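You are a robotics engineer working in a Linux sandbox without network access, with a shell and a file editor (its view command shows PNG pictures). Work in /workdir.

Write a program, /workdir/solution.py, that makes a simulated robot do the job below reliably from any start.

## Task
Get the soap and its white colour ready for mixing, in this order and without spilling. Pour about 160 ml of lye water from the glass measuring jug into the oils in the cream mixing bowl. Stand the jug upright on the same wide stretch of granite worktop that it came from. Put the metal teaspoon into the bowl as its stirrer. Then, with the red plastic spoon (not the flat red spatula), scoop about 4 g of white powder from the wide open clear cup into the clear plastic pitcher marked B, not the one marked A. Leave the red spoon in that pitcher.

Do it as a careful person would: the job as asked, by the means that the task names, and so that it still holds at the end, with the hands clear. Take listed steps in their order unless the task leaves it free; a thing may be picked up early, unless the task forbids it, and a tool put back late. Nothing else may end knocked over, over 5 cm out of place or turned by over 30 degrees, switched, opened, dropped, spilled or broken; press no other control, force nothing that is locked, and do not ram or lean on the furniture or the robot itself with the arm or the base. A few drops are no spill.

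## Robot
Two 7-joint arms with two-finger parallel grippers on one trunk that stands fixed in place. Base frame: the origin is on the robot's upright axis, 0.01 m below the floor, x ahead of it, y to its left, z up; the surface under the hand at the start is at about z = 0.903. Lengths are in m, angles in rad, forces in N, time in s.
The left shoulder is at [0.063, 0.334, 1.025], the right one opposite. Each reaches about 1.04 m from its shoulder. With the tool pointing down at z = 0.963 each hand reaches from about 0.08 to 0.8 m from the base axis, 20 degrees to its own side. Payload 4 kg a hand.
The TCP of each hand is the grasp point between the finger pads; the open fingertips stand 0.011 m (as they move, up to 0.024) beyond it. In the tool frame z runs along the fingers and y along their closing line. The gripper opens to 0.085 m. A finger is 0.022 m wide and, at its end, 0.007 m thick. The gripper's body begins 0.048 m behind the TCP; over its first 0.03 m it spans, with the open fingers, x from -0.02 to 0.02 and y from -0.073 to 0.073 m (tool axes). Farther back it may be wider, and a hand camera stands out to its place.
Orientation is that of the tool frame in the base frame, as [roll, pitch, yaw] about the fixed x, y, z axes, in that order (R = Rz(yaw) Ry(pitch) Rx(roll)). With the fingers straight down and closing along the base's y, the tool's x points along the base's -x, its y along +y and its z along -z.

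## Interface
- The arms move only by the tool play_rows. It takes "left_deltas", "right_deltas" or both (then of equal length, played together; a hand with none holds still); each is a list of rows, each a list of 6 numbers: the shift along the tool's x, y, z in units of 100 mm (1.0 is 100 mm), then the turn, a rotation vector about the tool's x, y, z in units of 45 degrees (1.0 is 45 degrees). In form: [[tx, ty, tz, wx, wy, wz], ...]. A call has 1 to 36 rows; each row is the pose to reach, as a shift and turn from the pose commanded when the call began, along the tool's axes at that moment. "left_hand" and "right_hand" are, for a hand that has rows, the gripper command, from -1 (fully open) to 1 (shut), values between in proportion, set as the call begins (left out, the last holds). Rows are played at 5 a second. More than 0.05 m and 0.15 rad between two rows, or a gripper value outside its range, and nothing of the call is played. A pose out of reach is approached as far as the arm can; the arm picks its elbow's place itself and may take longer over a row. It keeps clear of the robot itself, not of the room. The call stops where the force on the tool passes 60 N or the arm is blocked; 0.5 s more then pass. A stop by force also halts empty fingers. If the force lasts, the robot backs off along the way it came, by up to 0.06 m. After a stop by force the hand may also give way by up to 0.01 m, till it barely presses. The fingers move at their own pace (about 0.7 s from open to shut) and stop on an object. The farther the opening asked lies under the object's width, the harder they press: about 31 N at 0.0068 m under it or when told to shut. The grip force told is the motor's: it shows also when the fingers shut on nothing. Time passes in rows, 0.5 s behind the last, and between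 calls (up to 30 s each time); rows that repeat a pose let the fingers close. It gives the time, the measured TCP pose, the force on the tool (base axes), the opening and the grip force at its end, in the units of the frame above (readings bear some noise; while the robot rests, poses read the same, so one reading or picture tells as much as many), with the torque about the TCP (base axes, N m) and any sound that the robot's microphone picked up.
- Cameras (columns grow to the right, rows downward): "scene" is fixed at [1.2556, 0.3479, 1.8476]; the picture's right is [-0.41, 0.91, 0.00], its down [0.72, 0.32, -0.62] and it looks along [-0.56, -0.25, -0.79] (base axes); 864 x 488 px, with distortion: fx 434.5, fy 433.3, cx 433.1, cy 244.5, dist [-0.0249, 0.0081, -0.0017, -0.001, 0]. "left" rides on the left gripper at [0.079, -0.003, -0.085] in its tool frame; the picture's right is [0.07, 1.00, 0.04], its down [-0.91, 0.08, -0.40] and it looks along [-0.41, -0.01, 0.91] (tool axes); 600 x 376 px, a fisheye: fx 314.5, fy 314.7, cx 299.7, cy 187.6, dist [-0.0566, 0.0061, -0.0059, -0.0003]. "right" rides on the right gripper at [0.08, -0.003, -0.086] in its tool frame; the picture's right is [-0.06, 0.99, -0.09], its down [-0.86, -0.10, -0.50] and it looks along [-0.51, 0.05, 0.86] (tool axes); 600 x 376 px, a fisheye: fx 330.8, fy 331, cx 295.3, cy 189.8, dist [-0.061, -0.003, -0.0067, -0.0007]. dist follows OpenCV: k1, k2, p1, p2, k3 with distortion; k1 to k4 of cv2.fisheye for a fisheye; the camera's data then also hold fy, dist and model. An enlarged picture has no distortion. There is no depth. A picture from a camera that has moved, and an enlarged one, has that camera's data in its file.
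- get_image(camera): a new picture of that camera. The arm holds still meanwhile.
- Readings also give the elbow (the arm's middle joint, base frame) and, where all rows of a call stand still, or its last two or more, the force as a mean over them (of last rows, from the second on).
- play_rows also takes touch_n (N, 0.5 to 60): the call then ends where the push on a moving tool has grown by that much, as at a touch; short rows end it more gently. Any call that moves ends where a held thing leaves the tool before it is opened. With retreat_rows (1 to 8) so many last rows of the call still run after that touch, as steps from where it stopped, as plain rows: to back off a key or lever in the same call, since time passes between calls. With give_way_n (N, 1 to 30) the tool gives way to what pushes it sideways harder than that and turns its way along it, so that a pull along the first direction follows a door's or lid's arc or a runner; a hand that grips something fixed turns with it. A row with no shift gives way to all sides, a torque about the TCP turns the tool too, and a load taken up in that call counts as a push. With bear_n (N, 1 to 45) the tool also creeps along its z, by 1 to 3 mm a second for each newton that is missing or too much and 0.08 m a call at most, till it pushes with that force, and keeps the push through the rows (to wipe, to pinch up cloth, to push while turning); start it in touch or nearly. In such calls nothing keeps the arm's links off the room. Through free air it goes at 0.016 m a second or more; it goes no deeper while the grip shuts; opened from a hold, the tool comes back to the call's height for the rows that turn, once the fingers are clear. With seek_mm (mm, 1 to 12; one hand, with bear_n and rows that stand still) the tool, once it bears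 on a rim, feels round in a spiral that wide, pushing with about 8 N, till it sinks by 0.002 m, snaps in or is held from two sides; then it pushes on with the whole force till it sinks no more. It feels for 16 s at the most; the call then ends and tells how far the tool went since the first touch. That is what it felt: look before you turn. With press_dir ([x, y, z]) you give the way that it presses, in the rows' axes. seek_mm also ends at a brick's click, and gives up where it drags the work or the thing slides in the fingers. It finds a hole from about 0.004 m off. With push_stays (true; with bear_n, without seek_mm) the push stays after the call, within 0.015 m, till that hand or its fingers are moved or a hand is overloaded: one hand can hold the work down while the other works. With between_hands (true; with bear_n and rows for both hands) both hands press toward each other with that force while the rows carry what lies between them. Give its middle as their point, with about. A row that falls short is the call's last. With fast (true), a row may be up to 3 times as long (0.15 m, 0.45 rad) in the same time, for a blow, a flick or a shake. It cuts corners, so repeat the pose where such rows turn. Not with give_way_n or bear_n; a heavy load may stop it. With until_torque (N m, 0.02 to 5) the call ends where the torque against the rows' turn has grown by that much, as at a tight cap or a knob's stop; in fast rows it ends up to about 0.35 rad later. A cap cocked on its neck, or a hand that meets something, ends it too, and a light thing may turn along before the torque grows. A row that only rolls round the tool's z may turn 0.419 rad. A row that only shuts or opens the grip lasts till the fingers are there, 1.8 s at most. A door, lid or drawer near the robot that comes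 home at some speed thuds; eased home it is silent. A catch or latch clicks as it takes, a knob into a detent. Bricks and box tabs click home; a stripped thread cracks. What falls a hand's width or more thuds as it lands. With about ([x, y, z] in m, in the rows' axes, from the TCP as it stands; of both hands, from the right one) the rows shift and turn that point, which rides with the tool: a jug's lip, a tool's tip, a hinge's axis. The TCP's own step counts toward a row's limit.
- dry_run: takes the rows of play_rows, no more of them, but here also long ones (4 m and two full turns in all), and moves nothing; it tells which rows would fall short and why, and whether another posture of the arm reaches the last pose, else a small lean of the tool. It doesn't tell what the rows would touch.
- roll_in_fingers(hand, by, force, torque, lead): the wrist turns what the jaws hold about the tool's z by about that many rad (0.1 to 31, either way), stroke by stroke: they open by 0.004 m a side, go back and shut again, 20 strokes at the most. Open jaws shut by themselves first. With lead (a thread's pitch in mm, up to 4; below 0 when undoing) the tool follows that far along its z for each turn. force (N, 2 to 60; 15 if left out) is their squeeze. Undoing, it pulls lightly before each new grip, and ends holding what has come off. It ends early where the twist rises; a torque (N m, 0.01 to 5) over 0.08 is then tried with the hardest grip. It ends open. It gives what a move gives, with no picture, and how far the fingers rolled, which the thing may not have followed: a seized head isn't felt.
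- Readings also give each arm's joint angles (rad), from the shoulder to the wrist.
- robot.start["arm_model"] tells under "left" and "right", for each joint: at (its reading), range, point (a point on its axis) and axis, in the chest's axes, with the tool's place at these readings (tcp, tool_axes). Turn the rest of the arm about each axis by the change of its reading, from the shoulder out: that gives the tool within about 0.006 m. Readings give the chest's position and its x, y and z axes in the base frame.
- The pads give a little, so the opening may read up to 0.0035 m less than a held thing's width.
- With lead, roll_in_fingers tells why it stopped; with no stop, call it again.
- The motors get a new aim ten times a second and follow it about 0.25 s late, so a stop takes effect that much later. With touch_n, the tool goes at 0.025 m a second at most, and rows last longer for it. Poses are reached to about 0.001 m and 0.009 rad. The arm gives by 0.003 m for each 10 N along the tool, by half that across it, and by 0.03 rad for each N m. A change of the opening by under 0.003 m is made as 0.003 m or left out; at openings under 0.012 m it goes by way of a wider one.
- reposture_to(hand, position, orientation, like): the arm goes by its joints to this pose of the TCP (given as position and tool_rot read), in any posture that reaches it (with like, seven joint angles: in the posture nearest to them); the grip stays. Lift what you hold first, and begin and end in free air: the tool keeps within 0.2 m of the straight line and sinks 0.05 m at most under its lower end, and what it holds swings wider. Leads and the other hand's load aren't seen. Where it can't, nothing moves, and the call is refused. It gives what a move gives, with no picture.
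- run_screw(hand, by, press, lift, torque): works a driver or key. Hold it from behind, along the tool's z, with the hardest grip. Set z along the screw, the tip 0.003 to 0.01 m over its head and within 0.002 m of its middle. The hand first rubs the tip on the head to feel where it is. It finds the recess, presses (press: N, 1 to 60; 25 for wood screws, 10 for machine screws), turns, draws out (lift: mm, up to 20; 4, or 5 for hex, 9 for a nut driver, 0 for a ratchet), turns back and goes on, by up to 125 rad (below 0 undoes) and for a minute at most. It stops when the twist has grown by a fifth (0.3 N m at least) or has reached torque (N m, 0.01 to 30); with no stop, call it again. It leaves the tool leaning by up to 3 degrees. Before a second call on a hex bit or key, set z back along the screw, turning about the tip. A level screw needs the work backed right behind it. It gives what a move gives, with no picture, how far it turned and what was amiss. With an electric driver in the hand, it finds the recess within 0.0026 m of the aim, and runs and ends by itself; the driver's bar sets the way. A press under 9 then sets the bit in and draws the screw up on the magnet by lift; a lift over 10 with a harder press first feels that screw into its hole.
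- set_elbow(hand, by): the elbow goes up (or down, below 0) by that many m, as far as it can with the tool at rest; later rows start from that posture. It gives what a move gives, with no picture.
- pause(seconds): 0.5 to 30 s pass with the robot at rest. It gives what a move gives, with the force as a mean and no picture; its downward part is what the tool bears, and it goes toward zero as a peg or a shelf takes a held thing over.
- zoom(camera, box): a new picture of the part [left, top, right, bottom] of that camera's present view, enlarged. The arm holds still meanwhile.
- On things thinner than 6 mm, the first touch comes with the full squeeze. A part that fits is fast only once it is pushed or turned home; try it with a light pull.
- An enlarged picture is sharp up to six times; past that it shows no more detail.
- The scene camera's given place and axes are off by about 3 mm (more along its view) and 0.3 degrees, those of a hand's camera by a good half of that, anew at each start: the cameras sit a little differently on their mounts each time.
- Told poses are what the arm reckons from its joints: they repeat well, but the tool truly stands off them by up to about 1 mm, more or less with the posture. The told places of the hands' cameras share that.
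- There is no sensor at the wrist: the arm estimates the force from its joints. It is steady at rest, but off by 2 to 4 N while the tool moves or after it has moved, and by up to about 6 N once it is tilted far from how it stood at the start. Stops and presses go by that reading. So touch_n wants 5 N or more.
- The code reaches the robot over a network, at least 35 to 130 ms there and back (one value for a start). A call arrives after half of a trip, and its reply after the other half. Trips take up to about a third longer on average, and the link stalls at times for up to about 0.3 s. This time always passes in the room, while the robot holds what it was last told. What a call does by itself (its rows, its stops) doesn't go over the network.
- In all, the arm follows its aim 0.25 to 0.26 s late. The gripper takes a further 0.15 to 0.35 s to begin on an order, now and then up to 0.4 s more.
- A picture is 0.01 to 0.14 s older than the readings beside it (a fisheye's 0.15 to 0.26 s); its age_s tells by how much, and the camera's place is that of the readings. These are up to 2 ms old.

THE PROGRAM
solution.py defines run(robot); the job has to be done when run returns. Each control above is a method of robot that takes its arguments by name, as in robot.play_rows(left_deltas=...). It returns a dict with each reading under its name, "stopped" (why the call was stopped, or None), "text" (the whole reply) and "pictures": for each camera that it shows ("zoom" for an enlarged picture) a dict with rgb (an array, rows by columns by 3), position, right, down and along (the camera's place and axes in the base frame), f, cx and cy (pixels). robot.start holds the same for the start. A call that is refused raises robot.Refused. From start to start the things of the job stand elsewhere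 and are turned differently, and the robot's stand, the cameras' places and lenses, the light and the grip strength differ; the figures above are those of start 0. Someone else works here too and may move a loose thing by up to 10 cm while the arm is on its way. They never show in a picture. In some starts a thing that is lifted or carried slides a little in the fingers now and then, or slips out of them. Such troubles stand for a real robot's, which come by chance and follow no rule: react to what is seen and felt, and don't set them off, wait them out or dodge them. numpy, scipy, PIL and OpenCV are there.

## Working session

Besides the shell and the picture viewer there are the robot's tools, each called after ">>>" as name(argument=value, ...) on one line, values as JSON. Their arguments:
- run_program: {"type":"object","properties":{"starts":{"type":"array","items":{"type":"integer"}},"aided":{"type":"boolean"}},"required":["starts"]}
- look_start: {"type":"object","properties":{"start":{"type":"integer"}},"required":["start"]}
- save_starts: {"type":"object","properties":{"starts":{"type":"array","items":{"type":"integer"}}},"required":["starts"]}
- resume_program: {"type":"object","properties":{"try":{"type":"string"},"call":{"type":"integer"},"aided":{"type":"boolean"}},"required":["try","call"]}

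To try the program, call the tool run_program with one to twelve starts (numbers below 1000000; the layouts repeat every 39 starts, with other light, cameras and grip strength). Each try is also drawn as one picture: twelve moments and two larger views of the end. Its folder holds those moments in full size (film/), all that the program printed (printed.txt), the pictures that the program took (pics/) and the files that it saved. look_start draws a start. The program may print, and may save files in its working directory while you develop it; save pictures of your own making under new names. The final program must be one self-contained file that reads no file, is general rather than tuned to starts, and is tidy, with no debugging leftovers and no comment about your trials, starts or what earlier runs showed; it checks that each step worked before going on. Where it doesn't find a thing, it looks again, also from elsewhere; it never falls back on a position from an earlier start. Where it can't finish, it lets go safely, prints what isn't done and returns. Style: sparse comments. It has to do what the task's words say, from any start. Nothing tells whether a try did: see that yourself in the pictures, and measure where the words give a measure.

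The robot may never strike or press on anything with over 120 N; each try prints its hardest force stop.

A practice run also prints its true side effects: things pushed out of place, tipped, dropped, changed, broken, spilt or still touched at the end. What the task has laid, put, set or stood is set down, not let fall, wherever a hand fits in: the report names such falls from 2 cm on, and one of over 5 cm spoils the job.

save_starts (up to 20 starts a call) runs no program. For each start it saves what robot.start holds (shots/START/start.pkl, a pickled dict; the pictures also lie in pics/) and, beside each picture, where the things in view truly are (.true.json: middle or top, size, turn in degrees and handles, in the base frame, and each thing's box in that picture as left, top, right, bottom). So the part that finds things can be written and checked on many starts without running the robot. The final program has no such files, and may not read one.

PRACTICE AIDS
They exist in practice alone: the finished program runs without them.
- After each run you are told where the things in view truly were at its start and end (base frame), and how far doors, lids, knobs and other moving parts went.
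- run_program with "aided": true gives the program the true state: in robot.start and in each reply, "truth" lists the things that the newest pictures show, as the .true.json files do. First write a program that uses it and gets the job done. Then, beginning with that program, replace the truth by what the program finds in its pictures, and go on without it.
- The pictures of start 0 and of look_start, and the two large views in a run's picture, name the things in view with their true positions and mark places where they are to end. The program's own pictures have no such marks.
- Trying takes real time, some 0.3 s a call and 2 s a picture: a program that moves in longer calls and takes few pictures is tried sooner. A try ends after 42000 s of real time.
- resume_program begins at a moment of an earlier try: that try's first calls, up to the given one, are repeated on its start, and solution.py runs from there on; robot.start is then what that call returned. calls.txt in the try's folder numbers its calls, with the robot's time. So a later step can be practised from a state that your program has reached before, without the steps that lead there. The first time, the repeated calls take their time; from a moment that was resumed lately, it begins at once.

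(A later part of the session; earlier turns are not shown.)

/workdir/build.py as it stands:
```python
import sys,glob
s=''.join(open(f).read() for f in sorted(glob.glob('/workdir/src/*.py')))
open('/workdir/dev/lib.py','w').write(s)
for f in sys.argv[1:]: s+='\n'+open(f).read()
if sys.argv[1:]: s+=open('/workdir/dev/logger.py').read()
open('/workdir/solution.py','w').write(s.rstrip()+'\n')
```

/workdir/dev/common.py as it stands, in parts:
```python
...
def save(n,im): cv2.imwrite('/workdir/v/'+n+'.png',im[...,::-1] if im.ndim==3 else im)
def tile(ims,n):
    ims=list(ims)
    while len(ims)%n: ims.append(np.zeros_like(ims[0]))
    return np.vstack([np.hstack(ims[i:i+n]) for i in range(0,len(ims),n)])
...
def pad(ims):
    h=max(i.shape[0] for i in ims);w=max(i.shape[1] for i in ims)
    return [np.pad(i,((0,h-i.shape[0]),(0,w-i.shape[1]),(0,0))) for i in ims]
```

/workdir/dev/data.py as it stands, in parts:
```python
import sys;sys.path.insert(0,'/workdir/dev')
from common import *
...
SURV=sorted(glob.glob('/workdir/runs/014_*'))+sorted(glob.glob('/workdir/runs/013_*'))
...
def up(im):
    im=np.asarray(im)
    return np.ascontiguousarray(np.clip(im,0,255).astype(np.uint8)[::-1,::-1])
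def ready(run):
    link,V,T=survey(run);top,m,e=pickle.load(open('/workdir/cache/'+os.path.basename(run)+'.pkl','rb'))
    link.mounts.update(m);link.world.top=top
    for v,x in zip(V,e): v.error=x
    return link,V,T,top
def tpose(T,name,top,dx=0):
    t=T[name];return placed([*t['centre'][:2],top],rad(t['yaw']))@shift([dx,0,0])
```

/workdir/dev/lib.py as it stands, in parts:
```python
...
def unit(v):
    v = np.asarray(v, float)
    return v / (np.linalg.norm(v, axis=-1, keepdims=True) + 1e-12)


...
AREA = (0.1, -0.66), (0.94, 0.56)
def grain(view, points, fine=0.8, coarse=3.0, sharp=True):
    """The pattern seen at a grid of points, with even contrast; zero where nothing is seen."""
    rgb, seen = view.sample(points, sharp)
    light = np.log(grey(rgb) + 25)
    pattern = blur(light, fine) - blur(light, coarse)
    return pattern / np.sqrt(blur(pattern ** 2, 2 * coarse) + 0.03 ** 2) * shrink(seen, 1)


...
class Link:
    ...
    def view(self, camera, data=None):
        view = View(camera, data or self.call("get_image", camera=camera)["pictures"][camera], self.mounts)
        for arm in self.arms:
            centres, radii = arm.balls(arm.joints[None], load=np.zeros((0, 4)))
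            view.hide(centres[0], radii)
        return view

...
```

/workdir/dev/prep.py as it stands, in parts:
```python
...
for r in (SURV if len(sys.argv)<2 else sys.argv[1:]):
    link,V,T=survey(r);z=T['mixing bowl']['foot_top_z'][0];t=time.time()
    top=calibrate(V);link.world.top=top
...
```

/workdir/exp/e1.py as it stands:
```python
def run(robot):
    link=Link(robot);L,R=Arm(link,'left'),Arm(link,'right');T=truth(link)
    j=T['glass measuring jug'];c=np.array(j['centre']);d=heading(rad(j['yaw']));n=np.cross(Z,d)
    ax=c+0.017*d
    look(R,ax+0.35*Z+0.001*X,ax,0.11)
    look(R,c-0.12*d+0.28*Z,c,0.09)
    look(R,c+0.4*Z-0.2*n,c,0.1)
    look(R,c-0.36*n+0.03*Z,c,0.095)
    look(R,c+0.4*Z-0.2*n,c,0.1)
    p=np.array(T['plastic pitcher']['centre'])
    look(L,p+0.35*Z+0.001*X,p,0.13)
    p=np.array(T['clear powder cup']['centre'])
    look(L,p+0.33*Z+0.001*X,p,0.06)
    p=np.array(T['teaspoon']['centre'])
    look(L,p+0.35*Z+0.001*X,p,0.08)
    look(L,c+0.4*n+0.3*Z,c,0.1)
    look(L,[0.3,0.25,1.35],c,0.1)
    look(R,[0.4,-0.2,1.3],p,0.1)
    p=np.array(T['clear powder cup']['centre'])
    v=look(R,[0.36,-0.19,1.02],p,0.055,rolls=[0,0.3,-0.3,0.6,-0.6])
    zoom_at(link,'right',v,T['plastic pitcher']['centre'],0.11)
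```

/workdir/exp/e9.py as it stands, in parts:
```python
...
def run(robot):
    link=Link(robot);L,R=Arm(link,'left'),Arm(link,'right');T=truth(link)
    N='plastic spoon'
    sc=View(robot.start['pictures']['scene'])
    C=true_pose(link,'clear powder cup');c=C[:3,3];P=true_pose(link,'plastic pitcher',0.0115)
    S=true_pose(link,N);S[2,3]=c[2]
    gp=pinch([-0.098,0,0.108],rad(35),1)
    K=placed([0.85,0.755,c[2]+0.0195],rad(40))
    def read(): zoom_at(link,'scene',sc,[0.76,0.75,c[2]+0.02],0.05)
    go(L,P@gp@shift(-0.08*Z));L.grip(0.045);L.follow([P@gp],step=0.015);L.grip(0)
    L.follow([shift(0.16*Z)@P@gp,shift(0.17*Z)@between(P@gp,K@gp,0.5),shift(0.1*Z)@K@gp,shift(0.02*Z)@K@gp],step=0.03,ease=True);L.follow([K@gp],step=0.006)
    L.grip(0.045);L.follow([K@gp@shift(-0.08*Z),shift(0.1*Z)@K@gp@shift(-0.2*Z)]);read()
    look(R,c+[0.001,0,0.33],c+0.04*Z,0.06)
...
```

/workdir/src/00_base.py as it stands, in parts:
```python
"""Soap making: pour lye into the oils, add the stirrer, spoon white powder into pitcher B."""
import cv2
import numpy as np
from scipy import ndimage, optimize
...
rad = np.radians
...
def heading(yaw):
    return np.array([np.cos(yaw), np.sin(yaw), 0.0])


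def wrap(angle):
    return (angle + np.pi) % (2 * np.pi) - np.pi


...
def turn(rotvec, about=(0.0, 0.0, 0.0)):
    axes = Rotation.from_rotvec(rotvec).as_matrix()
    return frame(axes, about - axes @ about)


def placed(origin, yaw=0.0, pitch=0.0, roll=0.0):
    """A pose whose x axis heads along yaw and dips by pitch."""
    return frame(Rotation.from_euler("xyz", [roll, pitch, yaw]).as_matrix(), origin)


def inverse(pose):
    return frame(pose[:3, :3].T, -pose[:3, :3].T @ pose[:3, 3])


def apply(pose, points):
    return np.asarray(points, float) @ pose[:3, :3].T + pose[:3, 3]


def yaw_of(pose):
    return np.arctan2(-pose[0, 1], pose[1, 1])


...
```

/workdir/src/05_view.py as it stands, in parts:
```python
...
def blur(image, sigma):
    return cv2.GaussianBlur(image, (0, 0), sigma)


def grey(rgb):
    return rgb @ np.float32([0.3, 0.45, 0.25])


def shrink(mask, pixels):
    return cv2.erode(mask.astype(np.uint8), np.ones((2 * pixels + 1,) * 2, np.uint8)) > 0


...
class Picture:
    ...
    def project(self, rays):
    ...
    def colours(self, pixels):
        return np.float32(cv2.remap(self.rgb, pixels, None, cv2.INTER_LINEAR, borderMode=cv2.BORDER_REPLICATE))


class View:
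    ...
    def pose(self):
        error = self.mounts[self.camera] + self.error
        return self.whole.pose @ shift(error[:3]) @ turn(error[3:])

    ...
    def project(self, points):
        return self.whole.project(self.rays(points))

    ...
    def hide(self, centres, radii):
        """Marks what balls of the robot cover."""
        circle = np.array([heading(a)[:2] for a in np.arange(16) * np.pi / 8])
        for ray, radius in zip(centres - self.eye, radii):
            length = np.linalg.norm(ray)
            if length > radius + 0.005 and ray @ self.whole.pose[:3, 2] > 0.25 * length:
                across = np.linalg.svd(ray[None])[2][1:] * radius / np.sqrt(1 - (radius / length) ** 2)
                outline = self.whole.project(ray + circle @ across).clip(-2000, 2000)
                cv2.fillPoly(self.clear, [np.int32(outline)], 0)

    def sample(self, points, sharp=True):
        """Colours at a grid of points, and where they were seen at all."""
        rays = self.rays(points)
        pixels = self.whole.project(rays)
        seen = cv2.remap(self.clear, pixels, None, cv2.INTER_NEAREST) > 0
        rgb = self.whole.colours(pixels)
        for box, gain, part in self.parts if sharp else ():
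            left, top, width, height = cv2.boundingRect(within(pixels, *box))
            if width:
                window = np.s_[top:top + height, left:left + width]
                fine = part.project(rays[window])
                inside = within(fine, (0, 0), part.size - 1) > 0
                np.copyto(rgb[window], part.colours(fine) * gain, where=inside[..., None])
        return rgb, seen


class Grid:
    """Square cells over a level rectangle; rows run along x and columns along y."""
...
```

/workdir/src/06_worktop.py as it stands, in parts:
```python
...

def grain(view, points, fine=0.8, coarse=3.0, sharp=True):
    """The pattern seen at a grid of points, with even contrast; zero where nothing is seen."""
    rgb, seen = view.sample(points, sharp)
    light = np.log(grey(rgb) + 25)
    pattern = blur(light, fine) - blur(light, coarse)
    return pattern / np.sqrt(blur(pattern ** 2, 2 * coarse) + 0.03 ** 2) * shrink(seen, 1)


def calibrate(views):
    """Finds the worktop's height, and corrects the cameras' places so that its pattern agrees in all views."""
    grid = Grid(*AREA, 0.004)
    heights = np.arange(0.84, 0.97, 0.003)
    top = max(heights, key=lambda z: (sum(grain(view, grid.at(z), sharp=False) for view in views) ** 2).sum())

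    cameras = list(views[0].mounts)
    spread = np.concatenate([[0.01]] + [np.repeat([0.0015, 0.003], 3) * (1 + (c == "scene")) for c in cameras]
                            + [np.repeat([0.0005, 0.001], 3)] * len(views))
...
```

View /workdir/v/a.png

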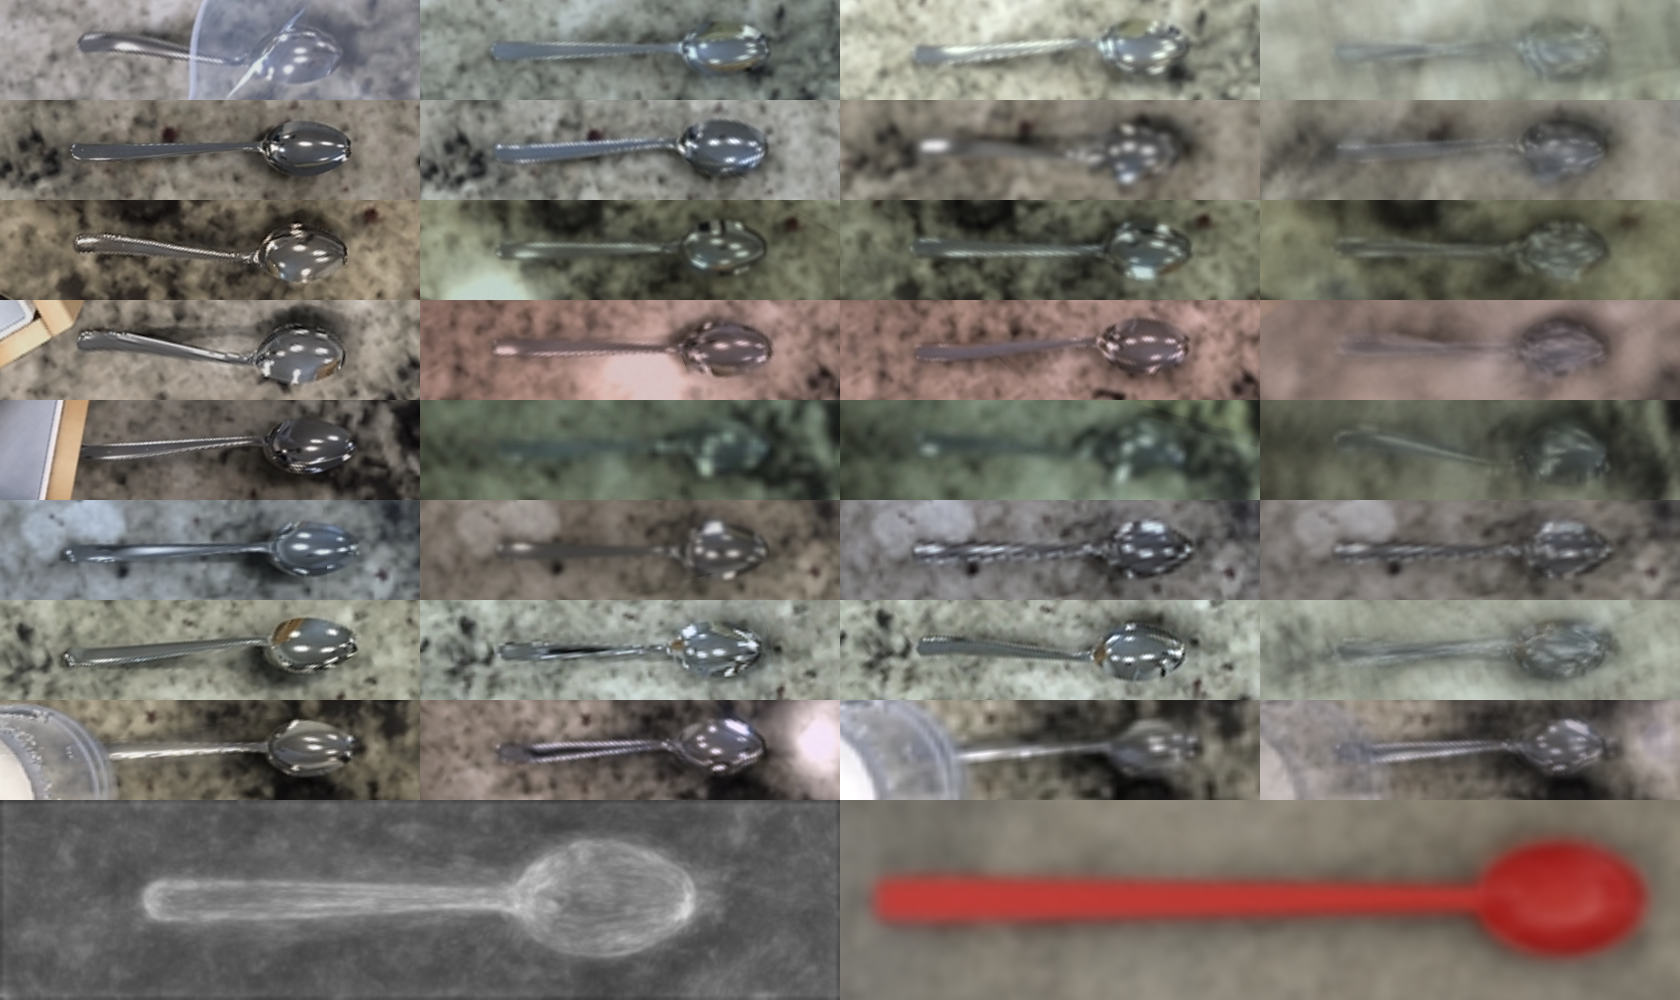

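```bash
cd /workdir && cat > src/07_things.py <<'EOF'


# ---------------------------------------------------------------- finding things

def ridges(view, points):
    return grain(view, points, 0.7, 3.0)[..., None]


def edges(view, points):
    """The way that sharp edges run, as the cosine and sine of twice their normal's angle."""
    rgb, seen = view.sample(points)
    light = np.log(rgb + 15)
    light -= blur(light, 2.0)
    dx, dy = (cv2.Scharr(light, -1, *order, scale=1 / 32) for order in ((0, 1), (1, 0)))
    xx, yy, xy = (blur(grey(product), 0.6) for product in (dx * dx, dy * dy, dx * dy))
    return np.dstack([xx - yy, 2 * xy]) * (shrink(seen, 1) / (xx + yy + 0.03 ** 2))[..., None]


def red_share(rgb):
    return np.clip(((rgb[..., 0] - rgb[..., 1:].max(axis=-1)) / (rgb[..., 0] + 20) - 0.25) / 0.25, 0, 1)


def redness(view, points):
    rgb, seen = view.sample(points)
    return ((2 * red_share(rgb) - 1) * seen)[..., None]


class Stack:
    """A feature of several views, which can be read at any point as the mean over the views."""

    def __init__(self, views, feature, grid, z):
        self.grid, self.z = grid, z
        self.layers = [(view.eye, feature(view, grid.at(z))) for view in views]

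    def at(self, points):
        total, count = 0, np.float32(0.5)
        points = np.float32(points)
        for eye, layer in self.layers:
            rays = points - np.float32(eye)
            cells = rays[..., 1::-1] * (np.float32((self.z - eye[2]) / self.grid.cell) / rays[..., 2:])
            cells += np.float32((eye[:2] - self.grid.low) / self.grid.cell)[::-1]
            values = cv2.remap(layer, cells, None, cv2.INTER_LINEAR).reshape(*points.shape[:2], -1)
            total, count = total + values, count + (values[..., :1] != 0)
        return total / count


class Shape:
    """What a thing looks like. Each part lists marks: x, y, z in mm, a weight and the angle of the outline's normal."""

    def __init__(self, name, feature, parts, least, turns=1):
        self.name, self.feature, self.least, self.turns = name, feature, least, turns
        marks = np.vstack(parts)
        self.points, self.normals = marks[:, :3] / 1000, marks[:, 4]
        self.part = np.repeat(np.arange(len(parts)), [len(part) for part in parts])
        self.weight = marks[:, 3] / np.bincount(self.part, np.abs(marks[:, 3]))[self.part]
        self.reach = np.linalg.norm(self.points[:, :2], axis=1).max()
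        self.height = self.points[:, 2].mean()

    def weights(self, yaws):
        angles = 2 * (self.normals + np.asarray(yaws)[..., None])
        channels = [np.cos(angles), np.sin(angles)] if self.feature is edges else [np.ones_like(angles)]
        return np.float32(np.stack(channels, axis=-1) * self.weight[:, None])

    def candidates(self, stack, top, scale, count):
        """The places (x, y, yaw) in the stack's area that look most like the thing."""
        grid = Grid(stack.grid.low, stack.grid.xy[-1, -1], 0.001 if self.turns == 1 else 0.002)
        spacing = 0.001 if self.turns == 1 else 0.005
        levels, level = np.unique(np.round(self.points[:, 2] * scale / spacing), return_inverse=True)
        rim = int(self.reach * scale / grid.cell) + 2
        planes = [np.pad(np.moveaxis(stack.at(grid.at(top + k * spacing)), 2, 0), [(0, 0), (rim, rim), (rim, rim)])
                  for k in levels]
        best, best_yaw = np.full((2, *grid.shape), -9, np.float32)
        for yaw in np.arange(self.turns) * 2 * np.pi / self.turns:
            sums = np.zeros((self.part[-1] + 1, *grid.shape), np.float32)
            cells = np.round(apply(turn(yaw * Z), self.points * scale)[:, :2] / grid.cell).astype(int) + rim
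            for (i, j), part, k, weights in zip(cells, self.part, level, self.weights(yaw)):
                for plane, weight in zip(planes[k], weights):
                    sums[part] += weight * plane[i:i + grid.shape[0], j:j + grid.shape[1]]
            score = sums.mean(axis=0) + sums.min(axis=0)
            best_yaw[score > best] = yaw
            best = np.maximum(best, score)
        peaks = best == cv2.dilate(best, np.ones((21, 21), np.uint8))
        return np.c_[grid.xy[peaks], best_yaw[peaks]][np.argsort(-best[peaks])[:count]]

    def scores(self, stack, trials):
        """How well the thing fits at each of the trials: x, y, yaw, z, scale."""
        x, y, yaw, z, scale = trials.T[..., None]
        a, b, c = self.points.T[:, None] * scale
        points = np.dstack([x + a * np.cos(yaw) - b * np.sin(yaw), y + a * np.sin(yaw) + b * np.cos(yaw), z + c])
        sums = (stack.at(points) * self.weights(yaw[:, 0])).sum(axis=2) @ np.eye(self.part[-1] + 1)[self.part]
        return (sums.mean(axis=1) + sums.min(axis=1)) / 2

    def fit(self, stack, trial, loose):
        steps = np.array(np.meshgrid(*[[0, -1, 1]] * 3, *[[0, -1, 1] if loose else [0]] * 2)).reshape(5, -1).T
        sweep = np.outer(rad(np.arange(0, 360, 2)), np.eye(5)[2])
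        for size in (1, 1, 1, 0.6, 0.6, 0.3, 0.3, 0.15, 0.07):
            trials = trial + steps * size * [0.0012, 0.0012, 0.02, 0.001, 0.01]
            if size >= 0.6 and self.turns == 1:
                trials = np.vstack([trials, trial + sweep])
            scores = self.scores(stack, trials)
            trial = trials[np.argmax(scores)]
        return Thing(self, placed(trial[[0, 1, 3]], trial[2]), trial[4], scores.max())

    def find(self, views, top, scale, area=AREA, loose=False):
        """Everything in the area that may be this thing, the likeliest first."""
        stack = Stack(views, self.feature, Grid(*area, 0.001), top + self.height * scale)
        things = [self.fit(stack, np.r_[place, top, size], loose)
                  for size in scale * np.array([0.96, 1, 1.04] if loose else [1])
                  for place in self.candidates(stack, top, size, 6)]
        return sorted((thing for thing in things if thing.score > self.least), key=lambda thing: -thing.score)


class Thing:
    """A thing where it was found; its frame stands on the worktop, with x towards its spout or its tip."""

    def __init__(self, shape, pose, scale, score):
        self.shape, self.pose, self.scale, self.score = shape, pose, scale, score

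    @property
    def foot(self):
        return self.pose[:3, 3]

    def point(self, x, y, z):
        return apply(self.pose, np.array([x, y, z]) * self.scale)


def rings(*circles, spout=(0.0, 1.0)):
    """Three parts of level circles (z, radius, weight); a spout (length, width in degrees) bulges out of them."""
    angles = rad(np.arange(-180, 180, 3))
    bulge = spout[0] * np.exp(-(angles / rad(spout[1])) ** 2)
    marks = np.stack([np.c_[(radius + bulge) * np.cos(angles), (radius + bulge) * np.sin(angles),
                            np.tile([z, weight], (len(angles), 1)), angles] for z, radius, weight in circles], axis=1)
    return [part.reshape(-1, 5) for part in np.split(marks, 3)]


def flanks(x, half_width, z, weight=1.0):
    """Marks on both sides of something that lies along x."""
    normals = np.arctan2(1, -np.gradient(half_width, x))
    return np.vstack([np.column_stack(np.broadcast_arrays(x, side * half_width, z, weight, side * normals))
                      for side in (-1, 1)])


def oval(middle, half_length, half_width, z, weight=1.0):
    cos, sin = heading_circle(28).T[:2]
    normals = np.arctan2(half_length * sin, half_width * cos)
    return np.column_stack(np.broadcast_arrays(middle + half_length * cos, half_width * sin, z, weight, normals))


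def teaspoon_parts():
    x = np.linspace(-64, 20, 24)
    half_width, z = np.interp(x, [-64, -40, 15], [4.7, 4.2, 2.2]), np.interp(x, [-48, -30, 0, 12], [1.3, 3.7, 10, 11.5])
    return [flanks(x[k], half_width[k], z[k]) for k in (np.s_[:12], np.s_[12:])] + [oval(46, 22, 13.8, 9.5)]


def spoon_parts():
    x = np.linspace(-93, 50, 12)
    half_width, z = np.interp(x, [-93, 50], [5.6, 3.2]), np.interp(x, [-93, 50], [3.5, 8])
    ends = np.array([(-100, 0, 3, -3, 0), (-95, 0, 3, 3, 0)])
    return [np.vstack([flanks(x, half_width - 1.5, z), flanks(x, half_width + 2.5, z, -1), ends]),
            np.vstack([oval(76, 19, 12, 9), oval(76, 23, 16, 9, -1)])]


BOWL = Shape("mixing bowl", ridges, rings((120, 103.5, -1), (120, 107.5, 1), (120, 113.5, 1), (120, 118, -1)), 0.0)
JUG = Shape("glass jug", ridges, rings((103.5, 56.9, 1), spout=(10.8, 17.3)), 0.0)
PITCHER = Shape("pitcher B", ridges, rings((137.2, 60, 1), spout=(17.4, 13)), 0.0)
CUP = Shape("powder cup", ridges, rings((0, 34, 0.6), (25, 40.3, 0.5), (63, 43.2, 1), (63, 46, -0.6)), 0.0)
TEASPOON = Shape("teaspoon", edges, teaspoon_parts(), 0.0, turns=100)
SPOON = Shape("red spoon", redness, spoon_parts(), 0.0, turns=100)
EOF
python3 - <<'EOF'
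s=open('/workdir/src/00_base.py').read()
s=s.replace('''def wrap(''','''def heading_circle(count):
    return np.array([heading(2 * np.pi * k / count) for k in range(count)])


def wrap(''')
open('/workdir/src/00_base.py','w').write(s)
s=open('/workdir/src/05_view.py').read()
s=s.replace("np.array([heading(a)[:2] for a in np.arange(16) * np.pi / 8])","heading_circle(16)[:, :2]")
open('/workdir/src/05_view.py','w').write(s)
EOF
cat >> dev/data.py <<'EOF'
NAMES=((BOWL,'mixing bowl',0),(JUG,'glass measuring jug',0.0254),(PITCHER,'plastic pitcher',0.0108),(CUP,'clear powder cup',0),(TEASPOON,'teaspoon',0),(SPOON,'plastic spoon',0))
EOF
cat > dev/findtest.py <<'EOF'
import sys;sys.path.insert(0,'/workdir/dev')
from data import *
from multiprocessing import Pool
cv2.setNumThreads(1)
sel=sys.argv[1] if len(sys.argv)>1 else '012345'
def one(r):
    link,V,T,top=ready(r);s=T['mixing bowl']['size'][0]/0.235;out=r[-3:]
    for k in sel:
        sh,name,dx=NAMES[int(k)];t=time.time();sh.least=0
        F=sh.find(V,top,1.0 if sh is BOWL else s,loose=sh is BOWL);P=tpose(T,name,top,dx*s)
        good=[f for f in F if np.linalg.norm(f.foot-P[:3,3])<0.015];bad=[f for f in F if np.linalg.norm(f.foot-P[:3,3])>0.015]
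        if good:
            f=good[0];d=apply(inverse(P),f.foot)*1000
            out+=' | %.2f/%.2f %4.1f %4.1f'%(f.score,bad[0].score if bad else 0,d[0],d[1])
            out+=' z%4.1f s%4.1f'%(d[2],(f.scale-s)*100) if sh is BOWL else '' if sh is CUP else ' %4.1f°'%np.degrees(wrap(yaw_of(f.pose)-yaw_of(P)))
        else: out+=' | MISS %s'%name
        if r==SURV[0]: out+=' (%.1fs)'%(time.time()-t)
    return out
with Pool(2) as p:
    for o in p.imap(one,sys.argv[2:] or SURV): print(o)
EOF
python3 build.py; OMP_NUM_THREADS=1 python3 dev/findtest.py
```

```text
t39 | 0.58/0.07 -0.8  0.0 z 0.1 s 0.0 (6.0s) | 1.21/0.40 -1.0 -0.0  0.6° (1.2s) | 1.25/0.30 -0.5 -0.6  0.2° (1.2s) | 0.41/0.13 -0.2  0.1 (2.0s) | 0.36/0.44 -0.4 -0.2  0.1° (2.3s) | 0.61/0.18 -0.5 -0.8  0.4° (1.9s)
t40 | 0.64/0.07  0.9 -0.2 z 0.1 s-0.1 | 1.45/0.16  0.3  0.4  0.4° | 1.38/0.23  0.5 -0.1 -0.7° | 0.48/0.16 -0.2 -0.6 | 0.34/0.46  0.3 -0.1 -0.3° | 0.67/0.17 -0.7  0.0 -0.1°
t41 | 0.62/0.07  0.0  0.6 z-0.2 s-0.2 | 1.16/0.31  1.4  0.0 -0.5° | 1.55/0.15  0.5 -0.2 -0.2° | 0.47/0.17  0.3  0.2 | 0.31/0.51  0.5  0.0 -0.1° | 0.72/0.19 -0.5 -0.9 -0.1°
t44 | 0.58/0.10 -0.3  0.9 z-0.1 s-0.1 | 1.37/0.31 -0.0 -1.0 -0.6° | 1.39/0.16 -0.4  0.1 -0.3° | 0.48/0.16  0.7 -0.5 | 0.39/0.45 -0.4  0.4 -0.3° | 0.63/0.18 -0.2 -0.2  0.4°
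t48 | 0.57/0.07  0.2 -0.4 z-0.2 s-0.2 | 1.24/0.16  0.7  0.5  1.5° | 1.23/0.16  0.8  0.6  0.2° | 0.46/0.13  0.3 -0.1 | 0.27/0.33 -0.2  0.6 -0.8° | 0.56/0.16 -0.2 -1.3 -0.0°
t50 | 0.62/0.07 -1.1  0.6 z-0.2 s-0.1 | 1.34/0.28  0.2 -0.1 -0.1° | 1.48/0.19 -0.2 -0.4 -0.4° | 0.45/0.11  0.5  0.5 | 0.41/0.46  0.9 -0.5  0.2° | 0.59/0.16  0.6  0.1  0.5°
t52 | 0.60/0.07 -0.6  0.0 z-0.3 s-0.1 | 1.36/0.21  0.0 -0.1  1.8° | 1.38/0.23 -0.3  0.1 -0.3° | 0.49/0.12 -0.1  0.2 | 0.49/0.50  0.6 -0.2  0.5° | 0.58/0.17 -0.2 -0.9  0.5°
t53 | 0.62/0.10  0.5  0.1 z-0.2 s 0.1 | 1.40/0.24  0.6  0.1 -0.0° | 1.58/0.18 -0.4  0.0  0.6° | 0.45/0.12 -0.6  0.1 | 0.37/0.43  0.6 -0.4 -0.2° | 0.67/0.17 -0.0  0.5  0.0°
t56 | 0.50/0.06  1.0  0.5 z 0.5 s-0.2 | 1.16/0.16 -0.2 -0.3 -0.1° | 1.28/0.22  0.1 -0.5 -0.8° | 0.31/0.12  0.5  0.4 | MISS teaspoon | 0.52/0.15 -0.5  0.4  0.0°
t58 | 0.63/0.08 -0.1 -0.3 z-0.2 s-0.1 | 1.45/0.19 -0.3 -0.2 -0.0° | 1.17/0.20  0.2 -0.0 -0.0° | 0.53/0.11  0.0  0.2 | MISS teaspoon | 0.58/0.14 -1.1  0.6  0.2°
t59 | 0.59/0.09 -0.2  0.3 z-0.4 s-0.2 | 1.37/0.36  0.4  0.1 -1.3° | 1.51/0.22 -0.2  0.2  0.3° | 0.51/0.13 -0.7  0.4 | 0.43/0.57 -0.7 -0.4 -0.3° | 0.70/0.17 -0.1 -0.2  0.2°
t63 | 0.61/0.07  0.9 -0.1 z-0.1 s-0.3 | 1.43/0.29 -0.1  0.3  0.3° | 1.36/0.17  0.8 -0.9  1.3° | 0.53/0.11 -1.1  0.3 | 0.31/0.39 -2.3 -0.7 -0.2° | 0.59/0.16 -0.2 -0.3 -0.5°
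t16 | 0.60/0.08 -1.1 -0.5 z-0.4 s 0.0 | 1.07/0.30 -0.4  0.2 -1.1° | 1.35/0.22  0.2 -1.1 -0.8° | 0.52/0.13  1.1  0.6 | 0.34/0.40 -2.0  1.0  0.4° | 0.50/0.15  0.6 -0.4 -1.2°
rt7 | 0.63/0.08 -0.1 -0.8 z-0.4 s-0.2 | 1.35/0.26 -0.1  1.4 -0.3° | 1.49/0.19 -0.3  0.4  0.3° | 0.51/0.13 -0.5 -0.3 | 0.36/0.50  0.5 -0.7 -0.1° | 0.68/0.17 -1.8  0.7  0.3°
```

```bash
cd /workdir && python3 - <<'EOF'
s=open('/workdir/src/07_things.py').read()
old=s[s.index("def oval("):s.index("def spoon_parts")]
s=s.replace(old,'''def oval(middle, half_length, half_width, z, weight=1.0):
    normals = np.arange(32) * np.pi / 16
    x, y = (unit(heading_circle(32)[:, :2] * [half_length, half_width]) * [half_length, half_width]).T
    return np.column_stack(np.broadcast_arrays(middle + x, y, z, weight, normals))


def teaspoon_parts():
    def handle(x):
        half_width = np.interp(x, [-64, -40, 15], [4.7, 4.2, 2.2])
        z = np.interp(x, [-48, -30, 0, 12], [1.3, 3.7, 10, 11.5])
        return np.vstack([flanks(x, half_width, z), flanks(x, half_width + 6, z, -1)[::2]])

    return [handle(np.linspace(-64, -24, 12)), handle(np.linspace(-20, 18, 12)), oval(46, 22, 13.8, 9.5)]


''')
open('/workdir/src/07_things.py','w').write(s)
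EOF
python3 build.py; cat > /tmp/t.py <<'EOF'
import sys;sys.path.insert(0,'/workdir/dev')
from data import *
from multiprocessing import Pool
cv2.setNumThreads(1)
def one(r):
    link,V,T,top=ready(r);s=T['mixing bowl']['size'][0]/0.235
    F=TEASPOON.find(V,top,s);P=tpose(T,'teaspoon',top)
    st=Stack(V,edges,Grid(P[:2,3]-0.12,P[:2,3]+0.12,0.001),top+0.007);g=TEASPOON.fit(st,np.r_[P[:2,3],yaw_of(P),top,s],False)
    bad=[f for f in F if np.linalg.norm(f.foot-P[:3,3])>0.015]
    ims=[]
    for f in [g]+bad[:2]:
        G=Grid([-0.03,-0.09],[0.03,0.09],0.0007);pts=apply(f.pose,np.dstack([-G.xy[...,1],G.xy[...,0],np.full(G.shape,0.006)]))
        S=[v.sample(pts) for v in V];k=min(range(9),key=lambda k:np.linalg.norm(V[k].eye-f.foot)+(not S[k][1].all()))
        im=up(S[k][0]);cv2.putText(im,'%.2f'%f.score,(2,14),0,0.5,(255,255,0),2);ims.append(im)
    return ims
with Pool(2) as p: save('a',tile(sum(p.map(one,SURV),[]),6))
EOF
OMP_NUM_THREADS=1 python3 /tmp/t.py
```

```text
(no output)
```

View /workdir/v/a.png

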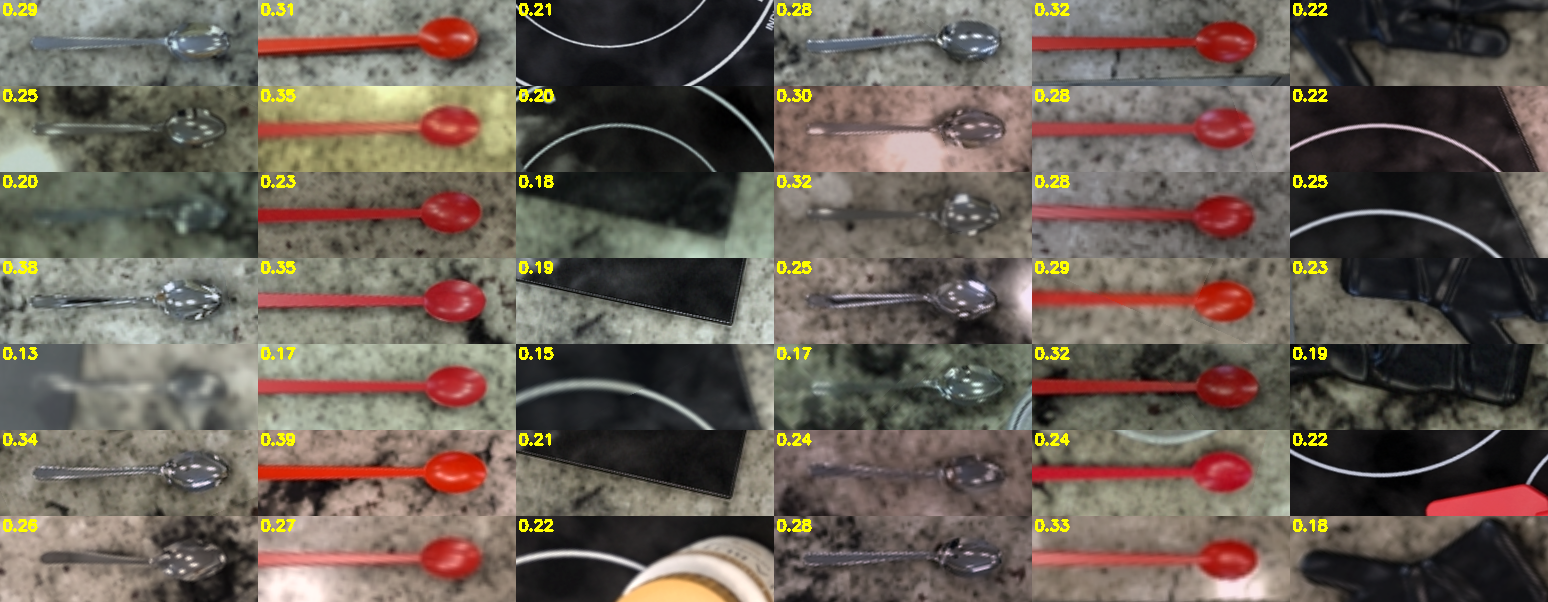

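```bash
cd /workdir && python3 - <<'EOF'
s=open('/workdir/src/05_view.py').read()
s=s.replace('''"""Colours at a grid of points, and where they were seen at all."""''','''"""Colours at a grid of points, and their detail in pixels a mm (zero where they weren't seen)."""''')
s=s.replace('''        rgb = self.whole.colours(pixels)
''','''        rgb, focal = self.whole.colours(pixels), np.full(seen.shape, self.whole.focal[0])
''').replace('''where=inside[..., None])
        return rgb, seen''','''where=inside[..., None])
                focal[window][inside] = part.focal[0]
        return rgb, seen * focal / np.sqrt(np.einsum("ijk,ijk->ij", rays, rays)) / 1000''')
s=s.replace('''    def sample(self''','''    def without(self, things):
        """This view with what the things cover left out."""
        view = copy.copy(self)
        view.clear = self.clear.copy()
        for thing in things:
            outline = np.int32(self.project(thing.hull()).clip(-2000, 2000))
            cv2.fillConvexPoly(view.clear, cv2.convexHull(outline), 0)
        return view

    def sample(self''')
open('/workdir/src/05_view.py','w').write(s)
s=open('/workdir/src/00_base.py').read().replace('"""\nimport cv2','"""\nimport copy\n\nimport cv2',1)
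open('/workdir/src/00_base.py','w').write(s)
s=open('/workdir/src/06_worktop.py').read()
old=s[s.index("def grain("):s.index("def calibrate")]
s=s.replace(old,'''def ridges(rgb, fine=0.7, coarse=3.0):
    """The fine pattern of a picture, with even contrast."""
    light = np.log(grey(rgb) + 25)
    pattern = blur(light, fine) - blur(light, coarse)
    return pattern / np.sqrt(blur(pattern ** 2, 2 * coarse) + 0.03 ** 2)


def grain(view, points, fine=0.8, coarse=3.0, sharp=True):
    rgb, detail = view.sample(points, sharp)
    return ridges(rgb, fine, coarse) * shrink(detail > 0, 1)


''')
open('/workdir/src/06_worktop.py','w').write(s)
s=open('/workdir/src/07_things.py').read()
old=s[s.index("def ridges("):s.index("class Shape")]
s=s.replace(old,'''def redness(rgb):
    """From -1 for what is not red to 1 for what is."""
    return np.clip(((rgb[..., 0] - np.maximum(rgb[..., 1], rgb[..., 2])) / (rgb[..., 0] + 20) - 0.375) * 8, -1, 1)


def edges(rgb):
    """The way that sharp edges run on the granite, as the cosine and sine of twice their normal's angle."""
    light = np.log(rgb + 15)
    light -= blur(light, 2.0)
    dx, dy = (cv2.Scharr(light, -1, *order, scale=1 / 32) for order in ((0, 1), (1, 0)))
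    xx, yy, xy = (blur(grey(product), 0.6) for product in (dx * dx, dy * dy, dx * dy))
    dark = np.float32(grey(rgb) < 0.45 * np.percentile(grey(rgb[::4, ::4]), 70))
    plain = shrink(redness(rgb) < 0, 3) * np.clip(2.5 - 5 * cv2.blur(dark, (41, 41)), 0, 1)
    return np.dstack([xx - yy, 2 * xy]) * (plain / (xx + yy + 0.03 ** 2))[..., None]


class Stack:
    """A feature of several views, which can be read at any point as the mean over the views."""

    def __init__(self, views, feature, grid, z):
        self.grid, self.z, self.layers = grid, z, []
        for view in views:
            rgb, detail = view.sample(grid.at(z))
            weight = cv2.erode(np.minimum(detail, 1.3) ** 2, None)[..., None]
            self.layers.append((view.eye, np.dstack([np.atleast_3d(feature(rgb)) * weight, weight])))

    def at(self, points):
        points, total = np.float32(points), 0
        for eye, layer in self.layers:
            rays = points - np.float32(eye)
            cells = rays[..., 1::-1] * (np.float32((self.z - eye[2]) / self.grid.cell) / rays[..., 2:])
            cells += np.float32((eye[:2] - self.grid.low) / self.grid.cell)[::-1]
            total = total + cv2.remap(layer, cells, None, cv2.INTER_LINEAR)
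        return total[..., :-1] / (total[..., -1:] + 0.4)


''')
s=s.replace('''    def __init__(self, name, feature, parts, least, turns=1):
        self.name, self.feature, self.least, self.turns = name, feature, least, turns
''','''    def __init__(self, name, feature, parts, least, wall=None):
        self.name, self.feature, self.least, self.wall = name, feature, least, wall
        self.turns = 1 if wall else 100
''')
s=s.replace('''* self.scale)


def rings''','''* self.scale)

    def hull(self):
        foot, rim, height = np.array(self.shape.wall) * self.scale
        return self.foot + np.vstack([heading_circle(24) * foot, heading_circle(24) * rim + height * Z])


def rings''')
s=s[:s.index("BOWL = ")]+'''BOWL = Shape("mixing bowl", ridges, rings((120, 103.5, -1), (120, 107.5, 1), (120, 113.5, 1), (120, 118, -1)), 0.25,
             wall=(0.09, 0.118, 0.121))
JUG = Shape("glass jug", ridges, rings((103.5, 56.9, 1), spout=(10.8, 17.3)), 0.6, wall=(0.045, 0.059, 0.104))
PITCHER = Shape("pitcher B", ridges, rings((137.2, 60, 1), spout=(17.4, 13)), 0.6, wall=(0.047, 0.061, 0.138))
CUP = Shape("powder cup", ridges, rings((0, 34, 0.6), (25, 40.3, 0.5), (63, 43.2, 1), (63, 46, -0.6)), 0.22,
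            wall=(0.039, 0.044, 0.078))
TEASPOON = Shape("teaspoon", edges, teaspoon_parts(), 0.1)
SPOON = Shape("red spoon", redness, spoon_parts(), 0.35)
'''
open('/workdir/src/07_things.py','w').write(s)
s=open('/tmp/t.py').read()
s=s.replace("    F=TEASPOON","    TEASPOON.least=0;V=[v.without([Thing(sh,tpose(T,n,top,dx),s,1) for sh,n,dx in NAMES[:4] if sh in (BOWL,CUP,JUG)]) for v in V]\n    F=TEASPOON")
open('/workdir/dev/teatest.py','w').write(s)
EOF
python3 build.py; OMP_NUM_THREADS=1 python3 dev/teatest.py
```

```text
(no output)
```

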